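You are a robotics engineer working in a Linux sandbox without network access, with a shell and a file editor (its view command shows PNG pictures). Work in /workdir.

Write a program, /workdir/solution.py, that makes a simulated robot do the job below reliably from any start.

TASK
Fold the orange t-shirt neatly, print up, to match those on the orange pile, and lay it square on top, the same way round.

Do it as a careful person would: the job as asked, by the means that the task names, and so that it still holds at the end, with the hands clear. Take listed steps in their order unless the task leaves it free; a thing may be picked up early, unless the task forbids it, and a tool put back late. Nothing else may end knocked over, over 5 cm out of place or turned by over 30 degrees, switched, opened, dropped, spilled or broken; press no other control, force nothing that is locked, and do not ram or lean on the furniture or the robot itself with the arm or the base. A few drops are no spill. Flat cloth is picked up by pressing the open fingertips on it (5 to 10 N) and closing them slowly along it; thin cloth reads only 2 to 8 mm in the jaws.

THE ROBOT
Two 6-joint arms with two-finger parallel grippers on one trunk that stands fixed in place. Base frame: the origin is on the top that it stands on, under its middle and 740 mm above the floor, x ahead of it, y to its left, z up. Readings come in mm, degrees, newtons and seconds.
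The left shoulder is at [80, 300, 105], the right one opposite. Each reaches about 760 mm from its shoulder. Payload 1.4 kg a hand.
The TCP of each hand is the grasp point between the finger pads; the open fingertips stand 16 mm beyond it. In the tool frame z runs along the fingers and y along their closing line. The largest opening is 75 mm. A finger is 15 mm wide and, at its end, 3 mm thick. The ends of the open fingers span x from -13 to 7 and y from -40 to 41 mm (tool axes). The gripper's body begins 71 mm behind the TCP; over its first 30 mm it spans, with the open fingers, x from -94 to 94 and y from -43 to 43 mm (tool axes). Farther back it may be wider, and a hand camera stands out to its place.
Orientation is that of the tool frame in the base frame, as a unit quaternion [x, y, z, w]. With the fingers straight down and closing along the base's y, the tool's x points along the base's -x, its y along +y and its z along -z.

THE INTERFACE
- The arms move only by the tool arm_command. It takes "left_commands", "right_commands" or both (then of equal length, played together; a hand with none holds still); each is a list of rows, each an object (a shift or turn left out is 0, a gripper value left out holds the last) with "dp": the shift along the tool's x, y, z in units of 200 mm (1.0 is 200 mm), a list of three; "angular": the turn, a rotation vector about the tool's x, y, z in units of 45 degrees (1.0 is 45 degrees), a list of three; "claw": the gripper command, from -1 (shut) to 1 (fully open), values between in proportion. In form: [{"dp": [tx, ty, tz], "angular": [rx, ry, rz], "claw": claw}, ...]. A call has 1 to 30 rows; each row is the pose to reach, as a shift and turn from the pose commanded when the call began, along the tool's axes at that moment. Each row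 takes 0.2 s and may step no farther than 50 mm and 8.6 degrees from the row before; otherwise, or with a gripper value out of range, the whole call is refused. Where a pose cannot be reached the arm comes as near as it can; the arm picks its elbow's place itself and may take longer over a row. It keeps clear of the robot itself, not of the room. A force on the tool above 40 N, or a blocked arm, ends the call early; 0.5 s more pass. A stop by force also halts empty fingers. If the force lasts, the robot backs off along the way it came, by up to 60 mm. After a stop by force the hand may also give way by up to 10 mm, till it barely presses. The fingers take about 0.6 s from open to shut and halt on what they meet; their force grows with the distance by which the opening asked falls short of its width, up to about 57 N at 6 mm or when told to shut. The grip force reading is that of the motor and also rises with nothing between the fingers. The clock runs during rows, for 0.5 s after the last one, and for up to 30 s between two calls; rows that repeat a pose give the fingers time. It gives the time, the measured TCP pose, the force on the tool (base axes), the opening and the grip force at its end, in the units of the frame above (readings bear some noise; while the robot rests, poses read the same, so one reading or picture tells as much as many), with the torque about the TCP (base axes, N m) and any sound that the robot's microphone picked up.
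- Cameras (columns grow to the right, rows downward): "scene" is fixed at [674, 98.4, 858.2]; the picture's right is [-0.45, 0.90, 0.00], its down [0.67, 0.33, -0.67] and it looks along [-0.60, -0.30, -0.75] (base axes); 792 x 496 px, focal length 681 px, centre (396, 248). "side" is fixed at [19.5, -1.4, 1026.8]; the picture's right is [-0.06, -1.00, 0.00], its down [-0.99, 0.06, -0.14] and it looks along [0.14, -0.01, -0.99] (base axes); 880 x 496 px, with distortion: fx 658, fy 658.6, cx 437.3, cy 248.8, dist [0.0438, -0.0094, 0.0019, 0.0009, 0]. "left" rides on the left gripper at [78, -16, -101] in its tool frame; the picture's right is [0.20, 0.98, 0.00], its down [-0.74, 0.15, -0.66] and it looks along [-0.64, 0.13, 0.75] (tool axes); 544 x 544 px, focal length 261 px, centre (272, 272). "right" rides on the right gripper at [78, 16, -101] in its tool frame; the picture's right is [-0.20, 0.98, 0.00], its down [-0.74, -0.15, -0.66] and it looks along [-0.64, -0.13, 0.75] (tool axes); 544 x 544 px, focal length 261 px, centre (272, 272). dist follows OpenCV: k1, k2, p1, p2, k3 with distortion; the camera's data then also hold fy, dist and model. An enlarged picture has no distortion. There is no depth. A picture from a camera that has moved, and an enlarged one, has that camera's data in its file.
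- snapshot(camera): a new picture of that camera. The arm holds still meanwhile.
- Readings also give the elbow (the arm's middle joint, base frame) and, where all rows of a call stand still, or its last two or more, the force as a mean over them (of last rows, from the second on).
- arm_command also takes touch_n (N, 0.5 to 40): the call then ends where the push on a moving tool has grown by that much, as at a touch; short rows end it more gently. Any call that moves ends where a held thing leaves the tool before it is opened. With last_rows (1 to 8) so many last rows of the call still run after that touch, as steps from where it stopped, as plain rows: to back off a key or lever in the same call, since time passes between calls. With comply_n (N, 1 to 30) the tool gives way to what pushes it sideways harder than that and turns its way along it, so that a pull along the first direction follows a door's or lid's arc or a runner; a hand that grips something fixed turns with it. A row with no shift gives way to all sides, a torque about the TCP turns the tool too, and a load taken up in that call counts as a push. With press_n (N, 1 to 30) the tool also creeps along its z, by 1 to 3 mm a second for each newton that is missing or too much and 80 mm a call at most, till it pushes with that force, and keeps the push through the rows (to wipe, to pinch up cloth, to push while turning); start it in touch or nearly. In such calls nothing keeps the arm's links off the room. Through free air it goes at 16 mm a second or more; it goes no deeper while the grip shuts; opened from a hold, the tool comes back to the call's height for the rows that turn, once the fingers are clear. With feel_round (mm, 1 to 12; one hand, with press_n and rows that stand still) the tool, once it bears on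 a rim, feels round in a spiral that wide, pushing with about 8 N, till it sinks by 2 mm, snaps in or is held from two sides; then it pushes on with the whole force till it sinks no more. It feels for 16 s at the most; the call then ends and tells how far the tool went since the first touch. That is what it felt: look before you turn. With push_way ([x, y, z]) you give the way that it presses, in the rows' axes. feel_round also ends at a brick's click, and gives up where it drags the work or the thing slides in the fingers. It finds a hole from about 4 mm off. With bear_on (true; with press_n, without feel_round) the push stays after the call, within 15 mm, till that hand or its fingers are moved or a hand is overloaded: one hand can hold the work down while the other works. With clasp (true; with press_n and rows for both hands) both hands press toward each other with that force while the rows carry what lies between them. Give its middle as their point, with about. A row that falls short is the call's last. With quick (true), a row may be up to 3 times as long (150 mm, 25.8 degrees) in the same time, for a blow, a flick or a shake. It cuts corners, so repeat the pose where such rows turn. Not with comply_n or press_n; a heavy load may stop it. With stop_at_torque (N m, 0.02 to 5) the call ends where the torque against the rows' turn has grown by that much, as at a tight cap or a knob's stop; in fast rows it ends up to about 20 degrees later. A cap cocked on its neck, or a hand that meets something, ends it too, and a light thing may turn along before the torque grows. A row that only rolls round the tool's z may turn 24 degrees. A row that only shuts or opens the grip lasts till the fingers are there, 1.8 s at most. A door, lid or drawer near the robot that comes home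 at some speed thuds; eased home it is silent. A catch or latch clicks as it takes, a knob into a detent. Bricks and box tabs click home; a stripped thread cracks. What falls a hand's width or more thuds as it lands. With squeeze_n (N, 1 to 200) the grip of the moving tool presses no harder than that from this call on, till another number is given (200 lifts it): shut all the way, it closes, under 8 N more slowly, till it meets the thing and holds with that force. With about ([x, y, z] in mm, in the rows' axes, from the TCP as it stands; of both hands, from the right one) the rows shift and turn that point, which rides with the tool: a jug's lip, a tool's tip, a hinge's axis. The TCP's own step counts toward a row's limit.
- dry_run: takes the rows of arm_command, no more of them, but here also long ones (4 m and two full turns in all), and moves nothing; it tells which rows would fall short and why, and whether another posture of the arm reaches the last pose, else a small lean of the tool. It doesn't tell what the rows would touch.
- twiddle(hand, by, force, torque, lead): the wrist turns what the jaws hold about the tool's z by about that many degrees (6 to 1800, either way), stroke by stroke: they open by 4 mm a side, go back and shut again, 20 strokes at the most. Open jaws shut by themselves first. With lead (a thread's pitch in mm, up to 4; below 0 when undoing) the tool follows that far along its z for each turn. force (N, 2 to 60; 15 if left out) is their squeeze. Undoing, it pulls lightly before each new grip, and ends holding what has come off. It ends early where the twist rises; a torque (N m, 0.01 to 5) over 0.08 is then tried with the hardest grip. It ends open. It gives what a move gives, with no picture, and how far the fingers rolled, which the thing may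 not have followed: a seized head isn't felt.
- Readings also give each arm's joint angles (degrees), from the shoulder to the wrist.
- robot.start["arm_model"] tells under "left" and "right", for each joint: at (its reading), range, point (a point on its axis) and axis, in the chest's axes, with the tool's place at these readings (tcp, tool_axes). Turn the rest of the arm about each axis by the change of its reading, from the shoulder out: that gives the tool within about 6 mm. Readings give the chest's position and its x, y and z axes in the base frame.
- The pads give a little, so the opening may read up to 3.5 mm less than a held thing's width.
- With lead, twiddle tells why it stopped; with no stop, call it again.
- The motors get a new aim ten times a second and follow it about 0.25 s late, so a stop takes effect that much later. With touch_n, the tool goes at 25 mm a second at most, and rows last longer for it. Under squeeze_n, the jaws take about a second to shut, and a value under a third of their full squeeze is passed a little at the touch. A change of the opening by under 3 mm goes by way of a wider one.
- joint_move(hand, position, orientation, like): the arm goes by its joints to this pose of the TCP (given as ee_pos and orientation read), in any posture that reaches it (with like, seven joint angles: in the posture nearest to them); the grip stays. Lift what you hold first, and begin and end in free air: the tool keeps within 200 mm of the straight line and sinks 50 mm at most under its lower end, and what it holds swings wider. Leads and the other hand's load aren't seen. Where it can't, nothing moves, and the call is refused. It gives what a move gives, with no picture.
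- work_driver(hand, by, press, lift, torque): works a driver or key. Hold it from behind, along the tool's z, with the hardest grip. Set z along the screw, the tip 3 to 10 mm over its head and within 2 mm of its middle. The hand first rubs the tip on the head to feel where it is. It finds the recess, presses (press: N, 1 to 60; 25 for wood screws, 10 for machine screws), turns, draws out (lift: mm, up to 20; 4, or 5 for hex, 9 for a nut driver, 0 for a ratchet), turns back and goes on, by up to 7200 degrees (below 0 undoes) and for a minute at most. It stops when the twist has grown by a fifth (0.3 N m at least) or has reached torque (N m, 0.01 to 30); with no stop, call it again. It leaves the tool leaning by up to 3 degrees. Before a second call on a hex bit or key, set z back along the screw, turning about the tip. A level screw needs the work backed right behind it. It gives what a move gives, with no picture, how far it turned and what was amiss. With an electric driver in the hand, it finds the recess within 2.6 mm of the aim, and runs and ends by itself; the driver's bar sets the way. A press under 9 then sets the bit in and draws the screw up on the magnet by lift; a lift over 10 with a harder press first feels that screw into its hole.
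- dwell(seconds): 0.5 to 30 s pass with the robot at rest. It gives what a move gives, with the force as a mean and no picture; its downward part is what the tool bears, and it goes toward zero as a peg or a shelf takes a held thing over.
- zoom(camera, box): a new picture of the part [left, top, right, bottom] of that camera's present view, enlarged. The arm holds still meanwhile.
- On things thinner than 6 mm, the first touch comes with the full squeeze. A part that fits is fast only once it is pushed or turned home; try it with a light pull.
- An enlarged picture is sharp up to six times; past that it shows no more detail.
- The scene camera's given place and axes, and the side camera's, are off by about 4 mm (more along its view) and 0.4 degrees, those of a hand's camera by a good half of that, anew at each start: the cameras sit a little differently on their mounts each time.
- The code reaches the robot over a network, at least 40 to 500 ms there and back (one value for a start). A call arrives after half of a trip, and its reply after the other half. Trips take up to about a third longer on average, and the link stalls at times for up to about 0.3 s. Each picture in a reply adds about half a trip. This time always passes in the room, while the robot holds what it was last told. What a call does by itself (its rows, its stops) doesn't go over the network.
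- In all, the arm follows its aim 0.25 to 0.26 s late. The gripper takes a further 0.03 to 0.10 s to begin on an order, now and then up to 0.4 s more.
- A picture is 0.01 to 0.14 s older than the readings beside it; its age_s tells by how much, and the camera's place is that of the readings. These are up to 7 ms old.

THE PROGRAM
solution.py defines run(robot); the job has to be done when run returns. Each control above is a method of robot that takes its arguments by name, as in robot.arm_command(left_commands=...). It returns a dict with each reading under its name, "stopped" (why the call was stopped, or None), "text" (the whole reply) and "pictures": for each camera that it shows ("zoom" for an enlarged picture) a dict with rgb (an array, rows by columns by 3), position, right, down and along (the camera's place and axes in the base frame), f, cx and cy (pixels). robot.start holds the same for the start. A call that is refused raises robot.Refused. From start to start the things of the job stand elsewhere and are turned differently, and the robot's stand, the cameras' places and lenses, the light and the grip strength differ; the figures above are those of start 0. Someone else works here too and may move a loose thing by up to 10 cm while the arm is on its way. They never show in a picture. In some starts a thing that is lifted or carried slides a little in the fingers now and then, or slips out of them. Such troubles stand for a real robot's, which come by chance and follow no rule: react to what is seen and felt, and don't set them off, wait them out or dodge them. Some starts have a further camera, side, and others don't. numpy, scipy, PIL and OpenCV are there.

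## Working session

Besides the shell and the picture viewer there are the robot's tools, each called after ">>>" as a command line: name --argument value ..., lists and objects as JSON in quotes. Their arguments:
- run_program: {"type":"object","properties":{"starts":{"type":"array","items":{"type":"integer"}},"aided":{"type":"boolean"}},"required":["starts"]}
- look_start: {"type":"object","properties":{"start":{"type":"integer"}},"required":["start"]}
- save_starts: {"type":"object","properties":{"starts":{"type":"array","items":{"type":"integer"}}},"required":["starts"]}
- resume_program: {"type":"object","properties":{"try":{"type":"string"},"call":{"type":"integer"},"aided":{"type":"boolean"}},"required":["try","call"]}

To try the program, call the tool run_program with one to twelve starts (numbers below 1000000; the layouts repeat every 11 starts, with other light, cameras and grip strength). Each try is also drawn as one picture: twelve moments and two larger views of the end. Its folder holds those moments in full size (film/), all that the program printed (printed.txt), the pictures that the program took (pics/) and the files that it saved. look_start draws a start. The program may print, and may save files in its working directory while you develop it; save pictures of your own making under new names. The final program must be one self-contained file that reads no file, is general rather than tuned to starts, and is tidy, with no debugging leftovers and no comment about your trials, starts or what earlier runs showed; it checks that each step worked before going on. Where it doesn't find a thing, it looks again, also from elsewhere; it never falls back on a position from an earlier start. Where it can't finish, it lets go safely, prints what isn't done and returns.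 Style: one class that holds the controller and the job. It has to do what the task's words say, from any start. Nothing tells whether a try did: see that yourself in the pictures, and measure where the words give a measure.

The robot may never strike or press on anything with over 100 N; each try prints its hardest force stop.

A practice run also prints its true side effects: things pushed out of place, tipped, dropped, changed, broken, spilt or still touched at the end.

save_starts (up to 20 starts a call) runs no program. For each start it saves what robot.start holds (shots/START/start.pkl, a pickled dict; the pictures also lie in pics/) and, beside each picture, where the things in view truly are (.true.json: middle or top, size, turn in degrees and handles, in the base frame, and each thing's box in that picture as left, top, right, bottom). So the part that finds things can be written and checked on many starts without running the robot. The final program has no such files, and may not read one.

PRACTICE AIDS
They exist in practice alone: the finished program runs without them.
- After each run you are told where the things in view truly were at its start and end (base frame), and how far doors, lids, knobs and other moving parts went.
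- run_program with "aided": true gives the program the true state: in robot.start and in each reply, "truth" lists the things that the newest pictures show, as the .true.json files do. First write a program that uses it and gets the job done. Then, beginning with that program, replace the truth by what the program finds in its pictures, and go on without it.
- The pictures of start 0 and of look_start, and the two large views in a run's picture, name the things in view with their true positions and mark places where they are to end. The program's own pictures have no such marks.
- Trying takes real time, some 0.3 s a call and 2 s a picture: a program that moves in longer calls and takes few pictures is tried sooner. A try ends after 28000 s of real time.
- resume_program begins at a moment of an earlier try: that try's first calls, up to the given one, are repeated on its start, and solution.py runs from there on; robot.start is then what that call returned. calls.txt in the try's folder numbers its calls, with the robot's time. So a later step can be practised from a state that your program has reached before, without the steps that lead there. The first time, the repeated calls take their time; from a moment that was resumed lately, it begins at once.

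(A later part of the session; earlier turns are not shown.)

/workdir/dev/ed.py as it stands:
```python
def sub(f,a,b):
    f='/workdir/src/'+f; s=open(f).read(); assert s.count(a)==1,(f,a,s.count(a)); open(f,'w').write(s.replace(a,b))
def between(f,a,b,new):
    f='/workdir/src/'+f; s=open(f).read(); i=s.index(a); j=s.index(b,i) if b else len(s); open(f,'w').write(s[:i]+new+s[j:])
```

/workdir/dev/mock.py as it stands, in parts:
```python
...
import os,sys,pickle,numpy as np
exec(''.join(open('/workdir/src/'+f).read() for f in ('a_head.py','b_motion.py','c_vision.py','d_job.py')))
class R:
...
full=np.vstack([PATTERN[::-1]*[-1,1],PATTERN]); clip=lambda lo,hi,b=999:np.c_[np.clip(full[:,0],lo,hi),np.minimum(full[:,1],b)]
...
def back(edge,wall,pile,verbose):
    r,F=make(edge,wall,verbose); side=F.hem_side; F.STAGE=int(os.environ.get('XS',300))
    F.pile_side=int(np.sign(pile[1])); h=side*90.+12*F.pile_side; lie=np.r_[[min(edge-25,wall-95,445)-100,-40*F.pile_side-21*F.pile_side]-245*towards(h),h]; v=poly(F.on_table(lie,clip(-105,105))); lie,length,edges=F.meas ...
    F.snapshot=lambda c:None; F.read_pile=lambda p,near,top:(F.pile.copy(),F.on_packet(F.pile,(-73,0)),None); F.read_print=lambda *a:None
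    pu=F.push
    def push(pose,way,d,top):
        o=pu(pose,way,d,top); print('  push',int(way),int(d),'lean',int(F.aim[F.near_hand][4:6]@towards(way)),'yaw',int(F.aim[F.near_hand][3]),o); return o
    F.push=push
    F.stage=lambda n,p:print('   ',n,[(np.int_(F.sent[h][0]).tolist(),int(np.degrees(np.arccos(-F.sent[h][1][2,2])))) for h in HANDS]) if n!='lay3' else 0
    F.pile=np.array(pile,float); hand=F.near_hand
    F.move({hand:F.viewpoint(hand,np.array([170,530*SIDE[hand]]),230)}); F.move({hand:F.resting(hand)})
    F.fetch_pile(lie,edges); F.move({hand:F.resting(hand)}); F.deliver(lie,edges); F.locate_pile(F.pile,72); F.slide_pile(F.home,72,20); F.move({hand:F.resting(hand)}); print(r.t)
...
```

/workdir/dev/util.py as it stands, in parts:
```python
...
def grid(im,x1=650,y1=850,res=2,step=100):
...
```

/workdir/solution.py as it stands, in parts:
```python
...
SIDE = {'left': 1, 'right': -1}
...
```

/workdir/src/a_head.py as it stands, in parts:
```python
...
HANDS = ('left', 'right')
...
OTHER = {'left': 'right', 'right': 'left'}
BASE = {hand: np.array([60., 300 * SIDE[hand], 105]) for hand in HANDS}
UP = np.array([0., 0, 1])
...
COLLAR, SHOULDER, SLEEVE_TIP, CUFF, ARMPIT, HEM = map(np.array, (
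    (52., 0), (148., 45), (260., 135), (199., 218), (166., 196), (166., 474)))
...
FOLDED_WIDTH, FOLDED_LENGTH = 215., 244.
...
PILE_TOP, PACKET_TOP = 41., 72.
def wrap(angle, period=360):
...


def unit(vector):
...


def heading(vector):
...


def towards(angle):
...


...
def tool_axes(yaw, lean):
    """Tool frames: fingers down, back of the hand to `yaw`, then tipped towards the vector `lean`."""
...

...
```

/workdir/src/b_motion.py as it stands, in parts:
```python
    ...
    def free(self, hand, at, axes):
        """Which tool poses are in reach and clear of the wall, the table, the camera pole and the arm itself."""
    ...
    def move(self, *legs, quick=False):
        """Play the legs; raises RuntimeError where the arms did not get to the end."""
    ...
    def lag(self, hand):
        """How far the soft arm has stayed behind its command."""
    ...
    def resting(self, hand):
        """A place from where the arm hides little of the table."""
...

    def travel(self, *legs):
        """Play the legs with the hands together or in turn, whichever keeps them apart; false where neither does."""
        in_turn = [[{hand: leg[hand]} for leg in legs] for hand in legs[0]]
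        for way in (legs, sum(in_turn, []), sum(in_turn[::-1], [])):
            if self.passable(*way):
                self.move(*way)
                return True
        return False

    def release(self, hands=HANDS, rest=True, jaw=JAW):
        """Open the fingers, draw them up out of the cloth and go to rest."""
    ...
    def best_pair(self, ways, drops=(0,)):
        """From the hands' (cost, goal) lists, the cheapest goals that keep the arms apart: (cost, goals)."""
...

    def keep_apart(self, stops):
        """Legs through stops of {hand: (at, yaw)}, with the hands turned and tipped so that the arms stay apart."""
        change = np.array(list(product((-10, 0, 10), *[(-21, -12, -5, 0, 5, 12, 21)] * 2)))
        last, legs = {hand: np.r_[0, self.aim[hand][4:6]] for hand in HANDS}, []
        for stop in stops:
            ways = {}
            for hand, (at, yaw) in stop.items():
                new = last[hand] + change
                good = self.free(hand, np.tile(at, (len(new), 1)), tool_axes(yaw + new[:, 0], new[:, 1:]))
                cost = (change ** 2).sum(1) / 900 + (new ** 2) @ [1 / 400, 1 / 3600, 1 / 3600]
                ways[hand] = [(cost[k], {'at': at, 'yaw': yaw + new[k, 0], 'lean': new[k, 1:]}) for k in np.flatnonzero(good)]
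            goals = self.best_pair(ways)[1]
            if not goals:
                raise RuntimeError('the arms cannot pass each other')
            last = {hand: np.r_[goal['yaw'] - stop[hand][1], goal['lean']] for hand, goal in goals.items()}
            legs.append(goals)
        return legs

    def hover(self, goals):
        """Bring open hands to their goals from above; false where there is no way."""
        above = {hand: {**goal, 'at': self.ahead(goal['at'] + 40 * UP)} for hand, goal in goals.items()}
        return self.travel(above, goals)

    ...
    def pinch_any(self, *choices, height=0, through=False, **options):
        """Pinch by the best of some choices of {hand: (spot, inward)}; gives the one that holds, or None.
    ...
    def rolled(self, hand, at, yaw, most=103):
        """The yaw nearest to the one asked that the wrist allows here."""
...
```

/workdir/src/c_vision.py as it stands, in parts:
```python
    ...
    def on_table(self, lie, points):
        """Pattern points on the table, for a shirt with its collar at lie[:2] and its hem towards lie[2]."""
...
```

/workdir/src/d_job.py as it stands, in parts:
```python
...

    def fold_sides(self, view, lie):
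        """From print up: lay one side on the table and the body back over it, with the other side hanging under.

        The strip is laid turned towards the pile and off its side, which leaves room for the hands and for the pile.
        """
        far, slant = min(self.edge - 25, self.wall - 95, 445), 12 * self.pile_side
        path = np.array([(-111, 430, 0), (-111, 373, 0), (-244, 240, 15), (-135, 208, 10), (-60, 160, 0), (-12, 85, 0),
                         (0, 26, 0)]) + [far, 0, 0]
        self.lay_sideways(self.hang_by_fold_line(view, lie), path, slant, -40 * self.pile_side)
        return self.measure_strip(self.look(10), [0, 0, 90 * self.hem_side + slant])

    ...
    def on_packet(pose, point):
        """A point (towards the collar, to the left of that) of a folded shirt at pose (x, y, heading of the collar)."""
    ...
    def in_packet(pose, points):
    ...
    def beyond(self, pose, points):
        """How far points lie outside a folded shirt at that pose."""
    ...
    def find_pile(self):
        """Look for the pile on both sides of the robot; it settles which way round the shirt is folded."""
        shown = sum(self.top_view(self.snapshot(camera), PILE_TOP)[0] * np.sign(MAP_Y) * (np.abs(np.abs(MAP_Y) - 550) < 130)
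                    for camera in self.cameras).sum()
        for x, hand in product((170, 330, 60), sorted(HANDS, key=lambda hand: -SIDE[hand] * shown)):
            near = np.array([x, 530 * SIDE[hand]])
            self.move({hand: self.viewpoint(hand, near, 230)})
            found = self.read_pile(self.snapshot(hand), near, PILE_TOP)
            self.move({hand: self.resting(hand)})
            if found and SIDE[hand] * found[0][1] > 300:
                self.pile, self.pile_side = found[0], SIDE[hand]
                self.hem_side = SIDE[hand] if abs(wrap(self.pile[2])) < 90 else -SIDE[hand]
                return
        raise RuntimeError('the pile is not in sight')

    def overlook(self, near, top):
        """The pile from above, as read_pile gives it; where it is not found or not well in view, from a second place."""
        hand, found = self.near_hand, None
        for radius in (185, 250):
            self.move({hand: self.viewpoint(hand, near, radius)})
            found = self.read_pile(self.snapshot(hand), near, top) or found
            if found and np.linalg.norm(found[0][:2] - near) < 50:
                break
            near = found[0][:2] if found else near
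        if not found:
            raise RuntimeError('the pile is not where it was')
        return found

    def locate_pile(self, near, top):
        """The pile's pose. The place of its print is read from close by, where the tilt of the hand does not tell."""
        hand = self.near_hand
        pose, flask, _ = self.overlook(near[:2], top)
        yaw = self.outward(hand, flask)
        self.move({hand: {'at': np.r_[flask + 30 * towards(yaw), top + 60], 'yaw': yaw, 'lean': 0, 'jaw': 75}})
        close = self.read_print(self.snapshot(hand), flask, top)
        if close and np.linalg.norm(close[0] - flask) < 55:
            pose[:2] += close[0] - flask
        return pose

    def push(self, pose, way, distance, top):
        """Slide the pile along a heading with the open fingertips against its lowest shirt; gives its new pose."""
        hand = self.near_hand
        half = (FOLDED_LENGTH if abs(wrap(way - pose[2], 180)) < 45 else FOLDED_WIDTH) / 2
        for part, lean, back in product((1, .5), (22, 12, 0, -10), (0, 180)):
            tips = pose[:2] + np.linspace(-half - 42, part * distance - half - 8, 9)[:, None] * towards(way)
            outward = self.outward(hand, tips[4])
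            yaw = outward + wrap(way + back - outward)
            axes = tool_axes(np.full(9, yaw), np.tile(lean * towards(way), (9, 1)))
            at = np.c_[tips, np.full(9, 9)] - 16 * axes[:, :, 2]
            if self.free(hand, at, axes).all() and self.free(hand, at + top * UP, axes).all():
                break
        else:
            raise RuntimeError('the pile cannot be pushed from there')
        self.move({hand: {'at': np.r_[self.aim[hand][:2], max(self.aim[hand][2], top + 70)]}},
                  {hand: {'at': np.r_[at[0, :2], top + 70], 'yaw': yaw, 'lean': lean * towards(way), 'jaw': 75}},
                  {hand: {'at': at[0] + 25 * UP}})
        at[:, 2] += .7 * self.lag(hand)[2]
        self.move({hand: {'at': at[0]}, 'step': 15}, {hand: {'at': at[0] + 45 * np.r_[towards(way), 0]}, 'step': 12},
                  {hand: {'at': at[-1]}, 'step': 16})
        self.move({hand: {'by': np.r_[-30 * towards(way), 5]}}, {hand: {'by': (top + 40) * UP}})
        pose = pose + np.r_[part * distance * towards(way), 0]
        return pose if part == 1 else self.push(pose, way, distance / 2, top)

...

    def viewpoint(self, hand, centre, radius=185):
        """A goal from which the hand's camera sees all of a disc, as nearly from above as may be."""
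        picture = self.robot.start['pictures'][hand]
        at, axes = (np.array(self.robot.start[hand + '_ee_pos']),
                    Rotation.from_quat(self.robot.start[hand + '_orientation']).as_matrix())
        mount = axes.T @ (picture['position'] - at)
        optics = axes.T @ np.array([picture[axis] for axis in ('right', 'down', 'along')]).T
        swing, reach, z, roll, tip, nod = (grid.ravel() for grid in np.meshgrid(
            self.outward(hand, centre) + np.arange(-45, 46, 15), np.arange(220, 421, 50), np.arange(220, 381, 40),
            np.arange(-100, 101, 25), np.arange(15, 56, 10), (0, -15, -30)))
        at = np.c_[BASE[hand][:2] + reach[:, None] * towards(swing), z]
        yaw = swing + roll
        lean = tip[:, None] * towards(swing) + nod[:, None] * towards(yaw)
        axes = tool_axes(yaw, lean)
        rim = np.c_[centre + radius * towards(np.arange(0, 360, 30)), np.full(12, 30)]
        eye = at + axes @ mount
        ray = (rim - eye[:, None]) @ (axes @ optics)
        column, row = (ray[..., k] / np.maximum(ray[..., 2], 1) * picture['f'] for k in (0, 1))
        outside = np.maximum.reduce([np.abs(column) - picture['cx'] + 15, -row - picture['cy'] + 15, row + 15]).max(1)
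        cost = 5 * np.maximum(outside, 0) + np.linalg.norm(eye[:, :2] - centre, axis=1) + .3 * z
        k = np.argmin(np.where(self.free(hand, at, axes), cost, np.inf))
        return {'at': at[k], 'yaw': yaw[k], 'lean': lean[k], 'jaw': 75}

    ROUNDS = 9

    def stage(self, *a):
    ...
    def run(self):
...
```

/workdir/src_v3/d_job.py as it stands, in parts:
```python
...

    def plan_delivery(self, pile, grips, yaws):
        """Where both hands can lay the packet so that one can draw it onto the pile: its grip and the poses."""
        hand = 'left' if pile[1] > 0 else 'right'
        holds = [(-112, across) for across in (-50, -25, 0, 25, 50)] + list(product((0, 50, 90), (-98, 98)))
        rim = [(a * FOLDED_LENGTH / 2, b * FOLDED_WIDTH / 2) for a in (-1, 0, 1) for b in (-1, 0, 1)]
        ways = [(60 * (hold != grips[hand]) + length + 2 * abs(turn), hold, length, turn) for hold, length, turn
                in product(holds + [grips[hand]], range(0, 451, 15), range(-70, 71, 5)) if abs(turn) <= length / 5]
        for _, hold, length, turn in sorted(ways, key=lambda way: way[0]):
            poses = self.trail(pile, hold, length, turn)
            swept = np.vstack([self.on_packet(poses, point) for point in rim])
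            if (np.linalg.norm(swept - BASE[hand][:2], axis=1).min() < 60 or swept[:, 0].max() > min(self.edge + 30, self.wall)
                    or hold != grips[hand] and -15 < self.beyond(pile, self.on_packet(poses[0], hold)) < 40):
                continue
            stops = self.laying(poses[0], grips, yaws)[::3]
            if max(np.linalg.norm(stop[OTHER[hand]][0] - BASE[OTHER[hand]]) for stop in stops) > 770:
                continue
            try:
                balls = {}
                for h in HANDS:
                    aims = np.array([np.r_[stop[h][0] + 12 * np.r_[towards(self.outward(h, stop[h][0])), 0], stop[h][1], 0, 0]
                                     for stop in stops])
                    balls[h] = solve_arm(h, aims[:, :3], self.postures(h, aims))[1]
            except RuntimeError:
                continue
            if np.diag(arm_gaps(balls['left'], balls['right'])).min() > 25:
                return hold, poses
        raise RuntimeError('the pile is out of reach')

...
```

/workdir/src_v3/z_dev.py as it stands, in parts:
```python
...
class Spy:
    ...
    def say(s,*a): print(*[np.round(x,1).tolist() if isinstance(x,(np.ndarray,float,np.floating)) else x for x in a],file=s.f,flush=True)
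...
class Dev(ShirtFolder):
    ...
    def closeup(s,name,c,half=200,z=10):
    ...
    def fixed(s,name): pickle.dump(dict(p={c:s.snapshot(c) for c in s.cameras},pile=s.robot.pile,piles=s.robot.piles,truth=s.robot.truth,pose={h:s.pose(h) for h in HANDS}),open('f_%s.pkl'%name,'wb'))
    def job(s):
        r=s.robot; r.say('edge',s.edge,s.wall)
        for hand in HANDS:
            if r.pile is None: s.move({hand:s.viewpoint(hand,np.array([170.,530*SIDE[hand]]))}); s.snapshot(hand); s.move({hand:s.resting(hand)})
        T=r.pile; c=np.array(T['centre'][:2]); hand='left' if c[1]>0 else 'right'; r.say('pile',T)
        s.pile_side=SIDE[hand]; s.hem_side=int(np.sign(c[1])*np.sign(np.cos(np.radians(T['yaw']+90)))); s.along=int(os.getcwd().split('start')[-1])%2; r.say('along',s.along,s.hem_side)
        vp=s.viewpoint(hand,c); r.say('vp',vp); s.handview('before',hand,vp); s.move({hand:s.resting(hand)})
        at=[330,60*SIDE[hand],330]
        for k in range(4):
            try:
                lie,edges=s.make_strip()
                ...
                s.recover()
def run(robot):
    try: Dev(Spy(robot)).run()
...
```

```bash
cd /workdir; cat > /tmp/e4.py <<'E'
exec(open('/workdir/dev/ed.py').read())
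between('d_job.py',"    def push(self","    ROUNDS = 9" if 0 else "    def viewpoint(self",'''    def stroke(self, pose, way, distance):
        """How the near hand slides the pile along a heading, with its fingertips ahead if it can: (cost, goals)."""
        hand = self.near_hand
        half = (FOLDED_LENGTH if abs(wrap(way - pose[2], 180)) < 45 else FOLDED_WIDTH) / 2
        tips = pose[:2] + np.linspace(-half - 36, distance - half - 8, 7)[:, None] * towards(way)
        outward = self.outward(hand, tips[3])
        for lean, back in product((20, 10, 0, -8, -16, -24, -32), (180, 0)):
            yaw = outward + wrap(way + back - outward)
            axes = tool_axes(np.full(7, yaw), np.tile(lean * towards(way), (7, 1)))
            at = np.c_[tips, np.full(7, 9)] - 16 * axes[:, :, 2]
            if (back or lean > 0) and self.free(hand, at, axes).all():
                return ((20 - lean) / 14) ** 2, {'at': at[0], 'yaw': yaw, 'lean': lean * towards(way), 'jaw': 75}, at[-1]
        return np.inf, None, None

    def route(self, goal):
        """The strokes, two or three along the pile's sides, that best take it round the arm's foot to a pose."""
        foot = BASE[self.near_hand][:2] + np.array(list(product((-35, 35), np.arange(-100, 101, 25))))
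        gap = self.in_packet(np.r_[self.pile[:2], goal[2]], goal[:2])
        routes = []
        for first, share in product((0, 1), np.linspace(0, 1, 9)):
            pose, cost, strokes = np.r_[self.pile[:2], goal[2]], 0, []
            for axis, far in ((first, share * gap[first]), (1 - first, gap[1 - first]), (first, (1 - share) * gap[first])):
                if abs(far) > 8:
                    way = goal[2] + 90 * axis + 180 * (far < 0)
                    price, *stroke = self.stroke(pose, way, abs(far))
                    swept = pose + np.linspace(0, abs(far), 12)[:, None] * np.r_[towards(way), 0]
                    cost += 2 + price + np.exp(3 - min(self.beyond(at, foot).min() for at in swept[1:]) / 6)
                    pose = swept[-1]
                    strokes.append((*stroke, pose))
            routes.append((cost, strokes))
        cost, strokes = min(routes, key=lambda route: route[0])
        if cost > 80:
            raise RuntimeError('there is no way to slide the pile')
        return strokes

    def push(self, begin, end, top):
        """Set the open fingertips down beside the pile's lowest shirt, push it along and lift them clear."""
        hand = self.near_hand
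        way = unit(end - begin['at'])
        self.move({hand: {'at': np.r_[self.aim[hand][:2], max(self.aim[hand][2], top + 60)]}},
                  {hand: {**begin, 'at': np.r_[begin['at'][:2], top + 60]}}, {hand: {'at': begin['at'] + 25 * UP}})
        sag = .7 * self.lag(hand)[2] * UP
        self.move({hand: {'at': begin['at'] + sag}, 'step': 15}, {hand: {'by': 36 * way}, 'step': 12},
                  {hand: {'at': end + .6 * sag + 3 * way}, 'step': 16}, {hand: {}, 'rows': 2},
                  {hand: {'by': 5 * UP - 30 * way}}, {hand: {'by': (top + 30) * UP}})

    def slide_pile(self, goal, top, tolerance, offset=(0, 0)):
        """Slide the pile till it is seen at a pose; `offset` is how far its uppermost shirt lies off its middle."""
        for _ in range(4):
            if np.abs(self.in_packet(goal, self.pile[:2])).max() < tolerance:
                return
            for begin, end, pose in self.route(goal):
                self.push(begin, end, top)
                self.pile = pose
            seen = self.locate_pile(self.pile, top)
            self.pile = np.r_[self.on_packet(seen, -np.array(offset)), seen[2]]
        raise RuntimeError('the pile would not slide')

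    def fetch_pile(self, lie, edges):
        """Slide the pile up to the strip, where both hands reach it."""
        self.pile = self.locate_pile(self.pile, PILE_TOP)
        if self.home is None:
            self.home = self.pile
        strip = self.on_table(lie, list(product(np.linspace(edges.min(), edges.max(), 9), np.linspace(0, HEM[1] + 5, 9))))
        x = self.STAGE + max(-self.pile_side * wrap(self.home[2], 180), -5)
        places = (np.array([x, self.pile_side * y, self.home[2]]) for y in range(280, 481, 5))
        self.slide_pile(next((place for place in places if self.beyond(place, strip).min() > 30), self.pile), PILE_TOP, 22)

    STAGE = 300

    def deliver(self, lie, edges):
        """Lift the strip by its middle, which folds it in half, and lay it on the pile."""
        hand, fold = self.near_hand, FOLDED_LENGTH + 6
        ends = self.on_table(lie, np.c_[edges[18:22].mean(0) + [14, -14], [fold, fold]])
        spots = dict(zip((OTHER[hand], hand), ends[np.argsort(ends[:, 0])]))
        if not self.pinch_any({h: (spot, lie[2] + 90) for h, spot in spots.items()}, play=10, through=True):
            raise RuntimeError('the middle could not be pinched')
        collar = self.pile[2] + wrap(lie[2] + 180 - self.pile[2])
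        middle = ends.mean(0)
        sides = {h: 1.03 * (spot - middle) @ towards(collar + 90) for h, spot in spots.items()}
        yaws = {h: self.aim[h][3] - collar for h in HANDS}

        def stop(middle, collar, z):
            tips = {h: np.r_[middle + sides[h] * towards(collar + 90), z] for h in HANDS}
            return {h: (tip, self.rolled(h, tip, yaws[h] + collar)) for h, tip in tips.items()}

        laying = [stop(self.on_packet(self.pile, (back + 12 - FOLDED_LENGTH / 2, 0)), self.pile[2], PILE_TOP + z)
                  for back, z in ((215, 258), (215, 225), (180, 197), (137, 162), (90, 120), (45, 73), (0, 24))]
        over = np.mean([laying[0][h][0] for h in HANDS], 0)
        carrying = [stop(middle, collar, z) for z in (100, 150, 200, 250)] + [
            stop(middle + k * (over[:2] - middle), collar + k * (self.pile[2] - collar), over[2] + 8) for k in np.arange(0, 1, .1)]
        legs = self.keep_apart(carrying + laying)
        for part in (legs[:-7], legs[-7:-3], legs[-3:], legs[-1:]):
            lags = {h: .7 * self.lag(h) for h in HANDS}
            self.move(*({**{h: {**leg[h], 'at': leg[h]['at'] + lags[h]} for h in HANDS}, 'step': 25} for leg in part))
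            self.stage('lay%d' % len(part), self.pile)
            if not all(map(self.holds, HANDS)):
                raise RuntimeError('the shirt slipped from a hand')
        self.release(jaw=28)

''')
between('b_motion.py',"    def keep_apart(self","    def hover(self",'''    def keep_apart(self, stops):
        """Legs through stops of {hand: (place of the pinch, yaw)}, with the hands turned and tipped to stay apart."""
        change = np.array(list(product((-10, 0, 10), *[(-21, -12, -5, 0, 5, 12, 21)] * 2)))
        last, legs = {hand: np.r_[0, self.aim[hand][4:6]] for hand in HANDS}, []
        for stop in stops:
            ways = {}
            for hand, (tip, yaw) in stop.items():
                new = last[hand] + change
                axes = tool_axes(yaw + new[:, 0], new[:, 1:])
                at = tip - 12 * axes[:, :, 2]
                cost = (change ** 2).sum(1) / 900 + (new ** 2) @ [1 / 400, 1 / 3600, 1 / 3600]
                ways[hand] = [(cost[k], {'at': at[k], 'yaw': yaw + new[k, 0], 'lean': new[k, 1:]})
                              for k in np.flatnonzero(self.free(hand, at, axes))]
            goals = self.best_pair(ways)[1]
            if not goals:
                raise RuntimeError('the arms cannot pass each other')
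            last = {hand: np.r_[goal['yaw'] - stop[hand][1], goal['lean']] for hand, goal in goals.items()}
            legs.append(goals)
        return legs

''')
s=open('/workdir/dev/mock.py').read()
s=s.replace("""    def push(pose,way,d,top):
        o=pu(pose,way,d,top); print('  push',int(way),int(d),'lean',int(F.aim[F.near_hand][4:6]@towards(way)),'yaw',int(F.aim[F.near_hand][3]),o); return o""","""    def push(b,e,top):
        w=unit((e-b['at'])[:2]); print('  push',int(heading(w)),int(np.linalg.norm(e-b['at'])-28),'lean',int(round(b['lean']@w)),'yaw',int(b['yaw']),'from',F.pile); pu(b,e,top)""").replace("n!='lay3'","n in('lay4','lay1')")
open('/workdir/dev/mock.py','w').write(s)
E
python3 /tmp/e4.py; time python3 dev/mock.py b 2>&1 | cut -c1-220
```

```text
== 0 (450, inf, (205, 520, 180))
  push 0 95 lean 20 yaw 180 from [205. 520. 180.]
  push -90 185 lean 0 yaw 89 from [300. 520. 180.]
    lay4 [([268, 427, 213], 23), ([272, 231, 210], 52)]
    lay1 [([408, 429, 76], 6), ([408, 231, 72], 52)]
  push 89 185 lean 20 yaw -89 from [300. 335. 180.]
  push 180 95 lean -8 yaw 0 from [300. 520. 180.]
112.4
== 1 (550, 550, (106, -549, 30))
  push 29 278 lean 20 yaw -150 from [ 106. -549.   30.]
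  push 120 30 lean -8 yaw -59 from [ 347.2 -409.8   30. ]
    lay4 [([302, -279, 208], 63), ([396, -453, 213], 30)]
    lay1 [([189, -347, 71], 57), ([278, -519, 75], 25)]
  push -60 30 lean 20 yaw 119 from [ 332.1 -383.7   30. ]
  push -149 278 lean -32 yaw 29 from [ 347.2 -409.8   30. ]
111.40000000000002
== 2 (600, 600, (123, -561, 3))
  push 3 191 lean 20 yaw -177 from [ 123. -561.    3.]
  push 93 206 lean -8 yaw -87 from [ 313.8 -551.     3. ]
    lay4 [([319, -241, 209], 55), ([330, -438, 214], 20)]
    lay1 [([188, -249, 74], 37), ([196, -445, 76], 10)]
  push -87 206 lean 20 yaw 93 from [ 303. -345.    3.]
  push -177 191 lean -16 yaw 3 from [ 313.8 -551.     3. ]
113.0
== 3 (600, 600, (192, -582, -13))
  push -13 41 lean 20 yaw -192 from [ 192. -582.  -13.]
  push 77 278 lean 0 yaw -103 from [ 232.4 -591.3  -13. ]
    lay4 [([337, -225, 209], 55), ([296, -418, 214], 20)]
    lay1 [([206, -196, 74], 39), ([164, -388, 76], 12)]
  push -103 278 lean 20 yaw 77 from [ 295. -320.  -13.]
  push 167 41 lean -8 yaw -13 from [ 232.4 -591.3  -13. ]
110.59999999999998
== 4 (497, inf, (271, 509, 182))
  push 2 20 lean 20 yaw 181 from [271. 509. 182.]
  push -87 179 lean 0 yaw 92 from [291.7 509.7 182. ]
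    lay4 [([263, 421, 213], 24), ([274, 224, 209], 54)]
    lay1 [([402, 428, 76], 11), ([409, 230, 72], 50)]
  push -177 12 lean 10 yaw 1 from [298. 330. 182.]
  push 92 179 lean 20 yaw -87 from [285.  329.5 182. ]
110.6
== 5 (600, 600, (187, -554, 31))
  push 30 213 lean 20 yaw -149 from [ 187. -554.   31.]
  push 121 74 lean -8 yaw -58 from [ 369.6 -444.3   31. ]
    lay4 [([298, -277, 208], 62), ([397, -447, 213], 25)]
    lay1 [([187, -346, 72], 52), ([280, -515, 75], 26)]
  push -59 74 lean 20 yaw 121 from [ 331. -380.   31.]
  push -149 213 lean -24 yaw 30 from [ 369.6 -444.3   31. ]
110.0
== 6 (600, 600, (207, -536, 16))
  push 16 150 lean 20 yaw -164 from [ 207. -536.   16.]
  push 106 129 lean -8 yaw -74 from [ 351.7 -494.5   16. ]
    lay4 [([308, -263, 208], 62), ([362, -454, 213], 25)]
    lay1 [([183, -300, 73], 47), ([232, -488, 76], 22)]
  push -74 129 lean 20 yaw 105 from [ 316. -370.   16.]
  push -164 150 lean -24 yaw 16 from [ 351.7 -494.5   16. ]
109.0
== 7 (600, 600, (240, -520, -1))
  push -1 55 lean 20 yaw -181 from [ 240. -520.   -1.]
  push 89 186 lean 0 yaw -91 from [ 295.8 -521.    -1. ]
    lay4 [([321, -233, 209], 55), ([320, -431, 214], 21)]
    lay1 [([191, -231, 74], 37), ([185, -427, 76], 10)]
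  push -91 186 lean 20 yaw 88 from [ 299. -335.   -1.]
  push 179 48 lean -8 yaw 0 from [ 295.8 -521.    -1. ]
107.59999999999998
== 8 (600, 600, (176, -505, 17))
  push 17 174 lean 20 yaw -163 from [ 176. -505.   17.]
  push 107 87 lean 0 yaw -73 from [ 342.7 -454.    17. ]
    lay4 [([308, -263, 208], 62), ([365, -453, 213], 25)]
    lay1 [([183, -303, 73], 47), ([235, -490, 76], 22)]
  push -73 87 lean 20 yaw 107 from [ 317. -370.   17.]
  push -163 174 lean -24 yaw 16 from [ 342.7 -454.    17. ]
108.60000000000001
== 9 (600, 600, (111, -567, -20))
  push -19 93 lean 20 yaw -200 from [ 111. -567.  -20.]
  push 70 280 lean 0 yaw -109 from [ 198.9 -599.   -20. ]
    lay4 [([347, -247, 209], 56), ([283, -434, 213], 26)]
    lay1 [([222, -202, 74], 33), ([156, -387, 76], 17)]
  push -109 280 lean 20 yaw 69 from [ 295. -335.  -20.]
  push 160 93 lean -8 yaw -20 from [ 198.9 -599.   -20. ]
  back 12 gap 458@6 low 63 bad [0, 1] ([320, 345, 360], 43) ([320, -345, 360], 43) 
113.19999999999999
== 10 (600, 600, (180, -536, 30))
  push 29 207 lean 20 yaw -150 from [ 180. -536.   30.]
  push 120 52 lean 0 yaw -60 from [ 360. -432.   30.]
    lay4 [([303, -282, 208], 63), ([398, -456, 213], 31)]
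    lay1 [([190, -349, 71], 57), ([280, -521, 75], 25)]
  push -59 52 lean 20 yaw 119 from [ 333.8 -386.5   30. ]
  push -150 207 lean -24 yaw 29 from [ 360. -432.   30.]
107.4
real	0m23.663s
user	0m22.416s
sys	0m0.723s
```

```bash
cd /workdir; cat > /tmp/e5.py <<'E'
exec(open('/workdir/dev/ed.py').read())
sub('d_job.py',"return ((20 - lean) / 14) ** 2,","return np.exp(-lean / 7),")
sub('d_job.py',"product((20, 10, 0, -8, -16, -24, -32), (180, 0))","product((20, 10, 5, 0, -5, -10, -15, -20, -25), (180, 0))")
sub('d_job.py',"np.linspace(0, 1, 9)):\n            pose, cost","np.linspace(0, 1, 11)):\n            pose, cost")
sub('d_job.py',"-half - 36, distance","-half - 33, distance")
sub('d_job.py',"x = self.STAGE + max(-self.pile_side * wrap(self.home[2], 180), -5)","x = self.STAGE + .8 * max(-self.pile_side * wrap(self.home[2], 180), 0)")
E
python3 /tmp/e5.py; XS=288 python3 dev/mock.py b 2>&1 | cut -c1-220 | grep -v lay4
```

```text
== 0 (450, inf, (205, 520, 180))
  push 0 80 lean 20 yaw 180 from [205. 520. 180.]
  push -90 182 lean 5 yaw 89 from [288. 520. 180.]
    lay1 [([396, 429, 76], 7), ([396, 231, 72], 48)]
  push 89 182 lean 20 yaw -90 from [288. 335. 180.]
  push 180 80 lean 0 yaw 0 from [288. 520. 180.]
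112.0
== 1 (550, 550, (106, -549, 30))
  push 29 254 lean 20 yaw -150 from [ 106. -549.   30.]
  push 119 31 lean 5 yaw -59 from [ 329.3 -420.    30. ]
  deliver 9 gap 18@9 low 54 bad [0, 0] ([169, -353, 71], 57) ([258, -525, 75], 26) ('body', [150, -310, 125], 'up', [70, -316, 105])
  deliver 1 gap 18@0 low 54 bad [0, 0] ([169, -353, 71], 57) ([258, -525, 75], 26) ('body', [150, -310, 125], 'up', [70, -316, 105])
    lay1 [([169, -353, 71], 57), ([258, -525, 75], 26)]
  release 5 gap 18@5 low 54 bad [0, 0] ([169, -353, 127], 58) ([258, -525, 131], 26) ('body', [149, -309, 180], 'up', [68, -313, 170])
  travel 23 gap 18@0 low 63 bad [0, 0] ([320, 344, 360], 43) ([320, -344, 359], 43) ('body', [149, -309, 180], 'up', [68, -313, 170])
  push -150 48 lean -20 yaw 30 from [ 312. -390.   30.]
  push -60 31 lean 20 yaw 120 from [ 267.3 -415.8   30. ]
  push -150 203 lean -15 yaw 29 from [ 284.7 -445.8   30. ]
115.80000000000001
== 2 (600, 600, (123, -561, 3))
  push 3 175 lean 20 yaw -177 from [ 123. -561.    3.]
  push 93 203 lean -5 yaw -87 from [ 301.2 -551.7    3. ]
    lay1 [([177, -248, 73], 43), ([183, -444, 76], 10)]
  push -87 203 lean 20 yaw 92 from [ 290.4 -345.     3. ]
  push -177 175 lean -5 yaw 2 from [ 301.2 -551.7    3. ]
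112.6
== 3 (600, 600, (192, -582, -13))
  push -13 31 lean 20 yaw -193 from [ 192. -582.  -13.]
  push 77 273 lean 0 yaw -103 from [ 225.7 -589.8  -13. ]
    lay1 [([200, -196, 74], 37), ([157, -389, 76], 16)]
  push -103 273 lean 20 yaw 77 from [ 288. -320.  -13.]
  push 166 31 lean 0 yaw -13 from [ 225.7 -589.8  -13. ]
110.0
== 4 (497, inf, (271, 509, 182))
  push -87 176 lean 10 yaw 92 from [271. 509. 182.]
    lay1 [([382, 427, 76], 6), ([389, 229, 72], 50)]
  push 92 176 lean 20 yaw -87 from [277.3 329.6 182. ]
96.6
== 5 (600, 600, (187, -554, 31))
  push 31 189 lean 20 yaw -149 from [ 187. -554.   31.]
  push 121 65 lean -5 yaw -59 from [ 351.8 -455.    31. ]
  deliver 9 gap 22@9 low 55 bad [0, 0] ([173, -362, 71], 57) ([265, -531, 75], 27) ('body', [154, -320, 125], 'up', [71, -316, 105])
  deliver 1 gap 22@0 low 55 bad [0, 0] ([173, -362, 71], 57) ([265, -531, 75], 27) ('body', [154, -320, 125], 'up', [71, -316, 105])
    lay1 [([173, -362, 71], 57), ([265, -531, 75], 27)]
  release 5 gap 21@5 low 55 bad [0, 0] ([173, -362, 127], 61) ([265, -531, 131], 27) ('body', [153, -316, 178], 'up', [68, -313, 170])
  travel 22 gap 21@0 low 63 bad [0, 0] ([320, 345, 360], 43) ([320, -345, 360], 43) ('body', [153, -316, 178], 'up', [68, -313, 170])
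  push -149 35 lean -5 yaw 31 from [ 316.7 -396.5   31. ]
  push -59 65 lean 20 yaw -59 from [ 283.7 -416.3   31. ]
  push -149 150 lean -5 yaw 30 from [ 318.9 -474.8   31. ]
114.0
== 6 (600, 600, (207, -536, 16))
  push 15 132 lean 20 yaw -163 from [ 207. -536.   16.]
  push 106 130 lean -5 yaw -73 from [ 337.7 -498.5   16. ]
    lay1 [([171, -301, 72], 48), ([216, -490, 76], 19)]
  push -73 130 lean 20 yaw 106 from [ 300.8 -370.    16. ]
  push -164 132 lean -15 yaw 15 from [ 337.7 -498.5   16. ]
108.19999999999999
== 7 (600, 600, (240, -520, -1))
  push -1 41 lean 20 yaw -181 from [ 240. -520.   -1.]
  push 88 182 lean 5 yaw -91 from [ 284.8 -520.8   -1. ]
    lay1 [([181, -231, 74], 38), ([174, -427, 76], 10)]
  push -91 182 lean 20 yaw 89 from [ 288. -335.   -1.]
  push 178 37 lean 0 yaw 0 from [ 284.8 -520.8   -1. ]
107.59999999999998
== 8 (600, 600, (176, -505, 17))
  push 17 155 lean 20 yaw -163 from [ 176. -505.   17.]
  push 107 84 lean 5 yaw -73 from [ 327.2 -458.8   17. ]
    lay1 [([169, -308, 73], 47), ([218, -495, 75], 27)]
  push -72 84 lean 20 yaw 106 from [ 301.6 -375.    17. ]
  push -163 155 lean -15 yaw 16 from [ 327.2 -458.8   17. ]
108.00000000000001
== 9 (600, 600, (111, -567, -20))
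  push -19 83 lean 20 yaw -200 from [ 111. -567.  -20.]
  push 70 275 lean 0 yaw -110 from [ 192.7 -596.7  -20. ]
    lay1 [([215, -202, 74], 33), ([149, -388, 76], 19)]
  push -110 275 lean 20 yaw 70 from [ 288. -335.  -20.]
  push 159 83 lean 0 yaw -19 from [ 192.7 -596.7  -20. ]
  back 12 gap 458@6 low 63 bad [0, 1] ([320, 345, 360], 43) ([320, -345, 360], 43) 
112.4
== 10 (600, 600, (180, -536, 30))
  push 29 184 lean 20 yaw -149 from [ 180. -536.   30.]
  push 119 51 lean 0 yaw -60 from [ 342.2 -442.3   30. ]
  deliver 9 gap 21@9 low 54 bad [0, 0] ([172, -358, 71], 57) ([261, -529, 75], 27) ('body', [153, -316, 125], 'up', [71, -316, 105])
  deliver 1 gap 21@0 low 54 bad [0, 0] ([172, -358, 71], 57) ([261, -529, 75], 27) ('body', [153, -316, 125], 'up', [71, -316, 105])
    lay1 [([172, -358, 71], 57), ([261, -529, 75], 27)]
  release 5 gap 21@0 low 54 bad [0, 0] ([172, -358, 127], 60) ([261, -529, 131], 27) ('body', [153, -316, 125], 'up', [71, -316, 105])
  travel 22 gap 21@0 low 63 bad [0, 0] ([320, 344, 360], 43) ([320, -345, 359], 43) ('body', [152, -313, 179], 'up', [68, -312, 170])
  push -150 34 lean -5 yaw 30 from [ 315.  -395.2   30. ]
  push -59 51 lean 20 yaw 119 from [ 282.6 -414.    30. ]
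  push -150 146 lean -5 yaw 29 from [ 309.8 -461.1   30. ]
111.8
```

```bash
cd /workdir; cat > /tmp/e6.py <<'E'
exec(open('/workdir/dev/ed.py').read())
between('d_job.py',"    def stroke(self","    def push(self",'''    def stroke(self, pose, to):
        """How the near hand slides the pile straight to a place, with its fingertips ahead if it can.

        The fingers stand square to a side and in line with the pile's middle. Gives (cost, first goal, last place).
        """
        hand, way, distance = self.near_hand, heading(to - pose[:2]), np.linalg.norm(to - pose[:2])
        skew = wrap(way - pose[2], 90)
        foot = BASE[hand][:2] + np.array(list(product((-35, 35), np.arange(-100, 101, 25))))
        room = self.beyond(pose, foot - np.linspace(.1, 1, 10)[:, None, None] * (to - pose[:2])).min()
        if abs(skew) > 27 or room < 0:
            return np.inf, None, None
        half = (FOLDED_LENGTH if abs(wrap(way - pose[2], 180)) < 45 else FOLDED_WIDTH) / 2
        tips = pose[:2] + (np.linspace(-25, distance, 5) - (half + 8) / np.cos(np.radians(skew)))[:, None] * towards(way)
        tip, back = (grid.ravel() for grid in np.meshgrid(np.arange(-25, 21, 5.), (0, 180)))
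        outward = self.outward(hand, tips[2])
        yaw, lean = outward + wrap(way - skew + back - outward), tip[:, None] * towards(way - skew)
        axes = np.repeat(tool_axes(yaw, lean), 5, 0)
        at = np.tile(np.c_[tips, np.full(5, 9)], (len(yaw), 1)) - 16 * axes[:, :, 2]
        cost = np.exp((np.where(back, 0, 12) - tip) / 7) + (skew / 20) ** 2 + np.exp(3 - room / 6)
        cost[~self.free(hand, at, axes).reshape(-1, 5).all(1)] = np.inf
        k = np.argmin(cost)
        return cost[k], {'at': at[5 * k], 'yaw': yaw[k], 'lean': lean[k], 'jaw': 75}, at[5 * k + 4]

    def route(self, goal):
        """The one or two strokes that best take the pile round the arm's foot to a pose, each with the pose after it."""
        start, best = np.r_[self.pile[:2], goal[2]], (80, None)
        low, high = np.minimum(start, goal)[:2] - 50, np.maximum(start, goal)[:2] + 50
        for via in [None, *product(*(np.arange(a, b, 12) for a, b in zip(low, high)))]:
            poses = [start, goal] if via is None else [start, np.r_[via, goal[2]], goal]
            cost, strokes = 0, []
            for before, after in zip(poses, poses[1:]):
                if cost < best[0]:
                    price, *stroke = self.stroke(before, after[:2])
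                    cost += 2 + price + np.linalg.norm(after - before) / 200
                    strokes.append((*stroke, after))
            if cost < best[0]:
                best = cost, strokes
        if not best[1]:
            raise RuntimeError('there is no way to slide the pile')
        return best[1]

''')
s=open('/workdir/dev/mock.py').read()
s=s.replace("'lean',int(round(b['lean']@w))","'skew',int(wrap(heading(w)-F.pile[2],90)),'lean',int(round(np.linalg.norm(b['lean'])*np.sign(b['lean']@w)))")
open('/workdir/dev/mock.py','w').write(s)
E
python3 /tmp/e6.py; time XS=296 python3 dev/mock.py b 2>&1 | cut -c1-220 | grep -v lay4
```

```text
== 0 (450, inf, (205, 520, 180))
  push 4 55 skew 4 lean 20 yaw 180 from [205. 520. 180.]
  push -80 189 skew 9 lean 10 yaw 89 from [263. 525. 180.]
    lay1 [([404, 429, 76], 6), ([404, 231, 72], 48)]
  push 99 189 skew 9 lean 20 yaw -89 from [296. 335. 180.]
  push -175 55 skew 4 lean 5 yaw 0 from [263. 525. 180.]
111.6
== 1 (550, 550, (106, -549, 30))
  push 29 257 skew 0 lean 20 yaw -150 from [ 106. -549.   30.]
  push 109 33 skew -10 lean 5 yaw -59 from [ 332. -419.   30.]
    lay1 [([177, -348, 71], 57), ([266, -520, 75], 25)]
  release 5 gap 25@5 low 54 bad [0, 0] ([177, -348, 127], 58) ([266, -520, 131], 25) ('body', [157, -304, 180], 'up', [70, -314, 170])
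  travel 22 gap 25@0 low 63 bad [0, 0] ([320, 345, 360], 43) ([320, -345, 359], 43) ('body', [157, -304, 180], 'up', [70, -314, 170])
  push -125 141 skew 24 lean -10 yaw 30 from [ 320. -385.   30.]
  push -160 134 skew -10 lean 0 yaw 30 from [ 236. -503.   30.]
106.60000000000001
== 2 (600, 600, (123, -561, 3))
  push 8 152 skew 5 lean 20 yaw -177 from [ 123. -561.    3.]
  push 83 192 skew -9 lean 5 yaw -87 from [ 277. -539.    3.]
    lay1 [([183, -249, 74], 37), ([191, -444, 76], 10)]
  push -99 205 skew -12 lean 20 yaw 93 from [ 298.4 -345.     3. ]
  push -175 139 skew 1 lean 5 yaw 3 from [ 265. -551.    3.]
111.6
== 3 (600, 600, (192, -582, -13))
  push 68 278 skew -8 lean 5 yaw -103 from [ 192. -582.  -13.]
    lay1 [([207, -196, 74], 39), ([166, -389, 76], 13)]
  push -111 278 skew -8 lean 20 yaw 76 from [ 296. -320.  -13.]
97.0
== 4 (497, inf, (271, 509, 182))
  push -82 177 skew 5 lean 10 yaw 92 from [271. 509. 182.]
    lay1 [([400, 428, 76], 8), ([408, 230, 72], 50)]
  push 97 177 skew 5 lean 20 yaw -87 from [296. 330. 182.]
96.39999999999999
== 5 (600, 600, (187, -554, 31))
  push 51 212 skew 20 lean 20 yaw -149 from [ 187. -554.   31.]
    lay1 [([177, -350, 71], 57), ([269, -521, 75], 25)]
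  release 5 gap 25@5 low 55 bad [0, 0] ([177, -350, 127], 58) ([269, -521, 131], 25) ('body', [158, -307, 180], 'up', [70, -315, 171])
  travel 22 gap 25@0 low 63 bad [0, 0] ([320, 345, 360], 43) ([320, -345, 359], 43) ('body', [158, -307, 180], 'up', [70, -315, 171])
  push -128 212 skew 20 lean 5 yaw 30 from [ 320.8 -385.    31. ]
91.2
== 6 (600, 600, (207, -536, 16))
  push 26 128 skew 10 lean 20 yaw -164 from [ 207. -536.   16.]
  push 98 106 skew -7 lean 5 yaw -73 from [ 325. -478.   16.]
    lay1 [([177, -300, 73], 47), ([224, -489, 76], 20)]
  push -98 130 skew -24 lean 20 yaw 105 from [ 308.8 -370.    16. ]
  push -157 85 skew 6 lean 0 yaw 16 from [ 289. -502.   16.]
107.8
== 7 (600, 600, (240, -520, -1))
  push 73 190 skew -15 lean 10 yaw -91 from [ 240. -520.   -1.]
    lay1 [([188, -231, 74], 37), ([182, -427, 76], 10)]
  push -106 190 skew -15 lean 20 yaw 89 from [ 296. -335.   -1.]
93.60000000000001
== 8 (600, 600, (176, -505, 17))
  push 12 154 skew -4 lean 20 yaw -163 from [ 176. -505.   17.]
  push 101 100 skew -5 lean 5 yaw -73 from [ 330. -471.   17.]
    lay1 [([177, -303, 73], 47), ([227, -491, 76], 20)]
  push -98 99 skew -25 lean 20 yaw 107 from [ 309.6 -370.    17. ]
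  push -163 119 skew 0 lean -5 yaw 16 from [ 294. -471.   17.]
108.0
== 9 (600, 600, (111, -567, -20))
  push -15 94 skew 4 lean 20 yaw -200 from [ 111. -567.  -20.]
  push 70 270 skew 0 lean 5 yaw -109 from [ 205. -593.  -20.]
    lay1 [([223, -202, 74], 33), ([157, -387, 76], 17)]
  push -112 263 skew -2 lean 20 yaw 69 from [ 296. -335.  -20.]
  push 170 80 skew 10 lean 5 yaw -19 from [ 193. -581.  -20.]
  back 12 gap 458@6 low 63 bad [0, 1] ([320, 345, 360], 43) ([320, -345, 360], 43) 
112.4
== 10 (600, 600, (180, -536, 30))
  push 47 202 skew 17 lean 20 yaw -150 from [ 180. -536.   30.]
    lay1 [([177, -348, 71], 57), ([266, -520, 75], 25)]
  release 5 gap 25@5 low 54 bad [0, 0] ([177, -348, 127], 58) ([266, -520, 131], 25) ('body', [157, -304, 180], 'up', [70, -314, 170])
  travel 22 gap 25@0 low 63 bad [0, 0] ([320, 345, 360], 43) ([320, -345, 360], 43) ('body', [157, -304, 180], 'up', [70, -314, 170])
  push -132 202 skew 17 lean 0 yaw 30 from [ 320. -385.   30.]
89.6
real	0m26.063s
user	0m25.033s
sys	0m0.568s
```

```bash
cd /workdir; cat > /tmp/e7.py <<'E'
exec(open('/workdir/dev/ed.py').read())
sub('b_motion.py',"    def travel(self, *legs):",'''    def swing(self, hand, goal):
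        """Take one hand round its own foot to a goal, at the greater of the two heights."""
        here, there = self.aim[hand], np.r_[goal['at'], goal['yaw'], np.zeros(2) + goal['lean']]
        half = (here[:6] + there) / 2
        out = half[:2] - BASE[hand][:2]
        via = np.r_[BASE[hand][:2] + max(np.linalg.norm(out), 270) * unit(out), max(here[2], there[2])]
        self.move({hand: {'at': via, 'yaw': self.rolled(hand, via, half[3]), 'lean': half[4:]}}, {hand: goal})

    def travel(self, *legs):''')
s=open('/workdir/src/d_job.py').read()
s=s.replace("self.move({hand: self.viewpoint(hand, near, 230)})","self.swing(hand, self.viewpoint(hand, near, 230))").replace("            self.move({hand: self.resting(hand)})\n            if found","            self.swing(hand, self.resting(hand))\n            if found")
s=s.replace("self.move({hand: self.viewpoint(hand, near, radius)})","self.swing(hand, self.viewpoint(hand, near, radius))")
s=s.replace("self.move({hand: {'at': np.r_[flask + 30 * towards(yaw), top + 60], 'yaw': yaw, 'lean': 0, 'jaw': 75}})","self.swing(hand, {'at': np.r_[flask + 30 * towards(yaw), top + 60], 'yaw': yaw, 'lean': 0, 'jaw': 75})")
s=s.replace("""        self.move({hand: {'at': np.r_[self.aim[hand][:2], max(self.aim[hand][2], top + 60)]}},
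                  {hand: {**begin, 'at': np.r_[begin['at'][:2], top + 60]}}, {hand: {'at': begin['at'] + 25 * UP}})
""","""        self.swing(hand, {**begin, 'at': np.r_[begin['at'][:2], top + 60]})
        self.move({hand: {'at': begin['at'] + 25 * UP}})
""").replace("{hand: {'by': (top + 30) * UP}})","{hand: {'by': (top + 35) * UP}})").replace("STAGE = 300","STAGE = 298")
open('/workdir/src/d_job.py','w').write(s)
s=open('/workdir/dev/mock.py').read()
s=s.replace("F.move({hand:F.resting(hand)})","F.swing(hand,F.resting(hand))").replace("F.move({hand:F.viewpoint(hand,np.array([170,530*SIDE[hand]]),230)})","F.swing(hand,F.viewpoint(hand,np.array([170,530*SIDE[hand]]),230))")
open('/workdir/dev/mock.py','w').write(s)
between('z_dev.py',"    def plan_delivery","    def fold_sides",'''    def slabs(s): return [np.int_(np.r_[t['centre'][:2],wrap(t['yaw']+90)]).tolist() for k,t in sorted(s.robot.piles.items())]
    def read_pile(s,p,near,top):
        o=super().read_pile(p,near,top); n=s.robot.n; cv2.imwrite('h%03d.jpg'%n,p['rgb'][...,::-1]); pickle.dump(dict(p=p,near=near,top=top,piles=s.robot.piles,truth=s.robot.truth,pose={h:s.pose(h) for h in HANDS}),open('h%03d.pkl'%n,'wb'))
        s.robot.say('   read',o and o[0].round(),o and len(o[2])*4,'slabs',s.slabs()); return o
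    def locate_pile(s,*a):
        o=super().locate_pile(*a); s.robot.say('   located',o,'slabs',s.slabs()); return o
    def push(s,b,e,top):
        w=unit((e-b['at'])[:2]); s.robot.say('   push',int(heading(w)),int(np.linalg.norm(e-b['at'])-25),'skew',int(wrap(heading(w)-s.pile[2],90)),'lean',int(round(np.linalg.norm(b['lean'])*np.sign(b['lean']@w))),'from',s.pile); super().push(b,e,top)
    def route(s,goal):
        s.robot.say('   route',goal); return super().route(goal)
''')
between('z_dev.py',"    def job(s):","def run(robot)",'''    def job(s):
        r=s.robot; r.say('edge',s.edge,s.wall,s.pile,s.pile_side,s.hem_side); first=s.slabs()
        h=s.hem_side*90.+12*s.pile_side; lie=np.r_[[min(s.edge-25,s.wall-95,445)-100,-61*s.pile_side]-245*towards(h),h]
        s.fetch_pile(lie,np.array([[-105,105.]])); s.closeup('staged',s.pile,200,40); s.slide_pile(s.home,PACKET_TOP-31,18)
        s.swing(s.near_hand,s.resting(s.near_hand)); print('DONE',r.clock,first,s.slabs())
''')
E
python3 /tmp/e7.py; XS=298 python3 dev/mock.py b 2>&1 | cut -c1-220 | grep -v "lay4\|push \|lay1"; cat src/{a_head,b_motion,c_vision,d_job,z_dev}.py > solution.py
```

```text
== 0 (450, inf, (205, 520, 180))
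116.00000000000001
== 1 (550, 550, (106, -549, 30))
  deliver 9 gap 22@9 low 61 bad [0, 0] ([178, -348, 72], 52) ([267, -520, 75], 30) ('body', [153, -312, 128], 'up', [70, -317, 105])
  deliver 1 gap 22@1 low 61 bad [0, 0] ([178, -348, 72], 52) ([267, -520, 75], 30) ('body', [153, -312, 128], 'up', [70, -317, 105])
  release 5 gap 21@5 low 61 bad [0, 0] ([178, -348, 128], 58) ([267, -520, 131], 30) ('body', [152, -306, 179], 'up', [68, -313, 170])
  travel 22 gap 21@0 low 63 bad [0, 0] ([320, 344, 359], 43) ([320, -344, 359], 43) ('body', [152, -306, 179], 'up', [68, -313, 170])
111.6
== 2 (600, 600, (123, -561, 3))
116.39999999999998
== 3 (600, 600, (192, -582, -13))
100.6
== 4 (497, inf, (271, 509, 182))
99.80000000000001
== 5 (600, 600, (187, -554, 31))
95.4
== 6 (600, 600, (207, -536, 16))
111.80000000000001
== 7 (600, 600, (240, -520, -1))
96.8
== 8 (600, 600, (176, -505, 17))
112.4
== 9 (600, 600, (111, -567, -20))
117.2
== 10 (600, 600, (180, -536, 30))
  deliver 9 gap 22@9 low 61 bad [0, 0] ([178, -348, 72], 52) ([267, -520, 75], 30) ('body', [153, -312, 128], 'up', [70, -317, 105])
  deliver 1 gap 22@1 low 61 bad [0, 0] ([178, -348, 72], 52) ([267, -520, 75], 30) ('body', [153, -312, 128], 'up', [70, -317, 105])
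  release 5 gap 21@5 low 61 bad [0, 0] ([178, -348, 128], 58) ([267, -520, 131], 30) ('body', [152, -306, 179], 'up', [68, -313, 170])
  travel 22 gap 21@0 low 63 bad [0, 0] ([320, 344, 359], 43) ([320, -345, 360], 43) ('body', [152, -306, 179], 'up', [68, -313, 170])
93.4
```

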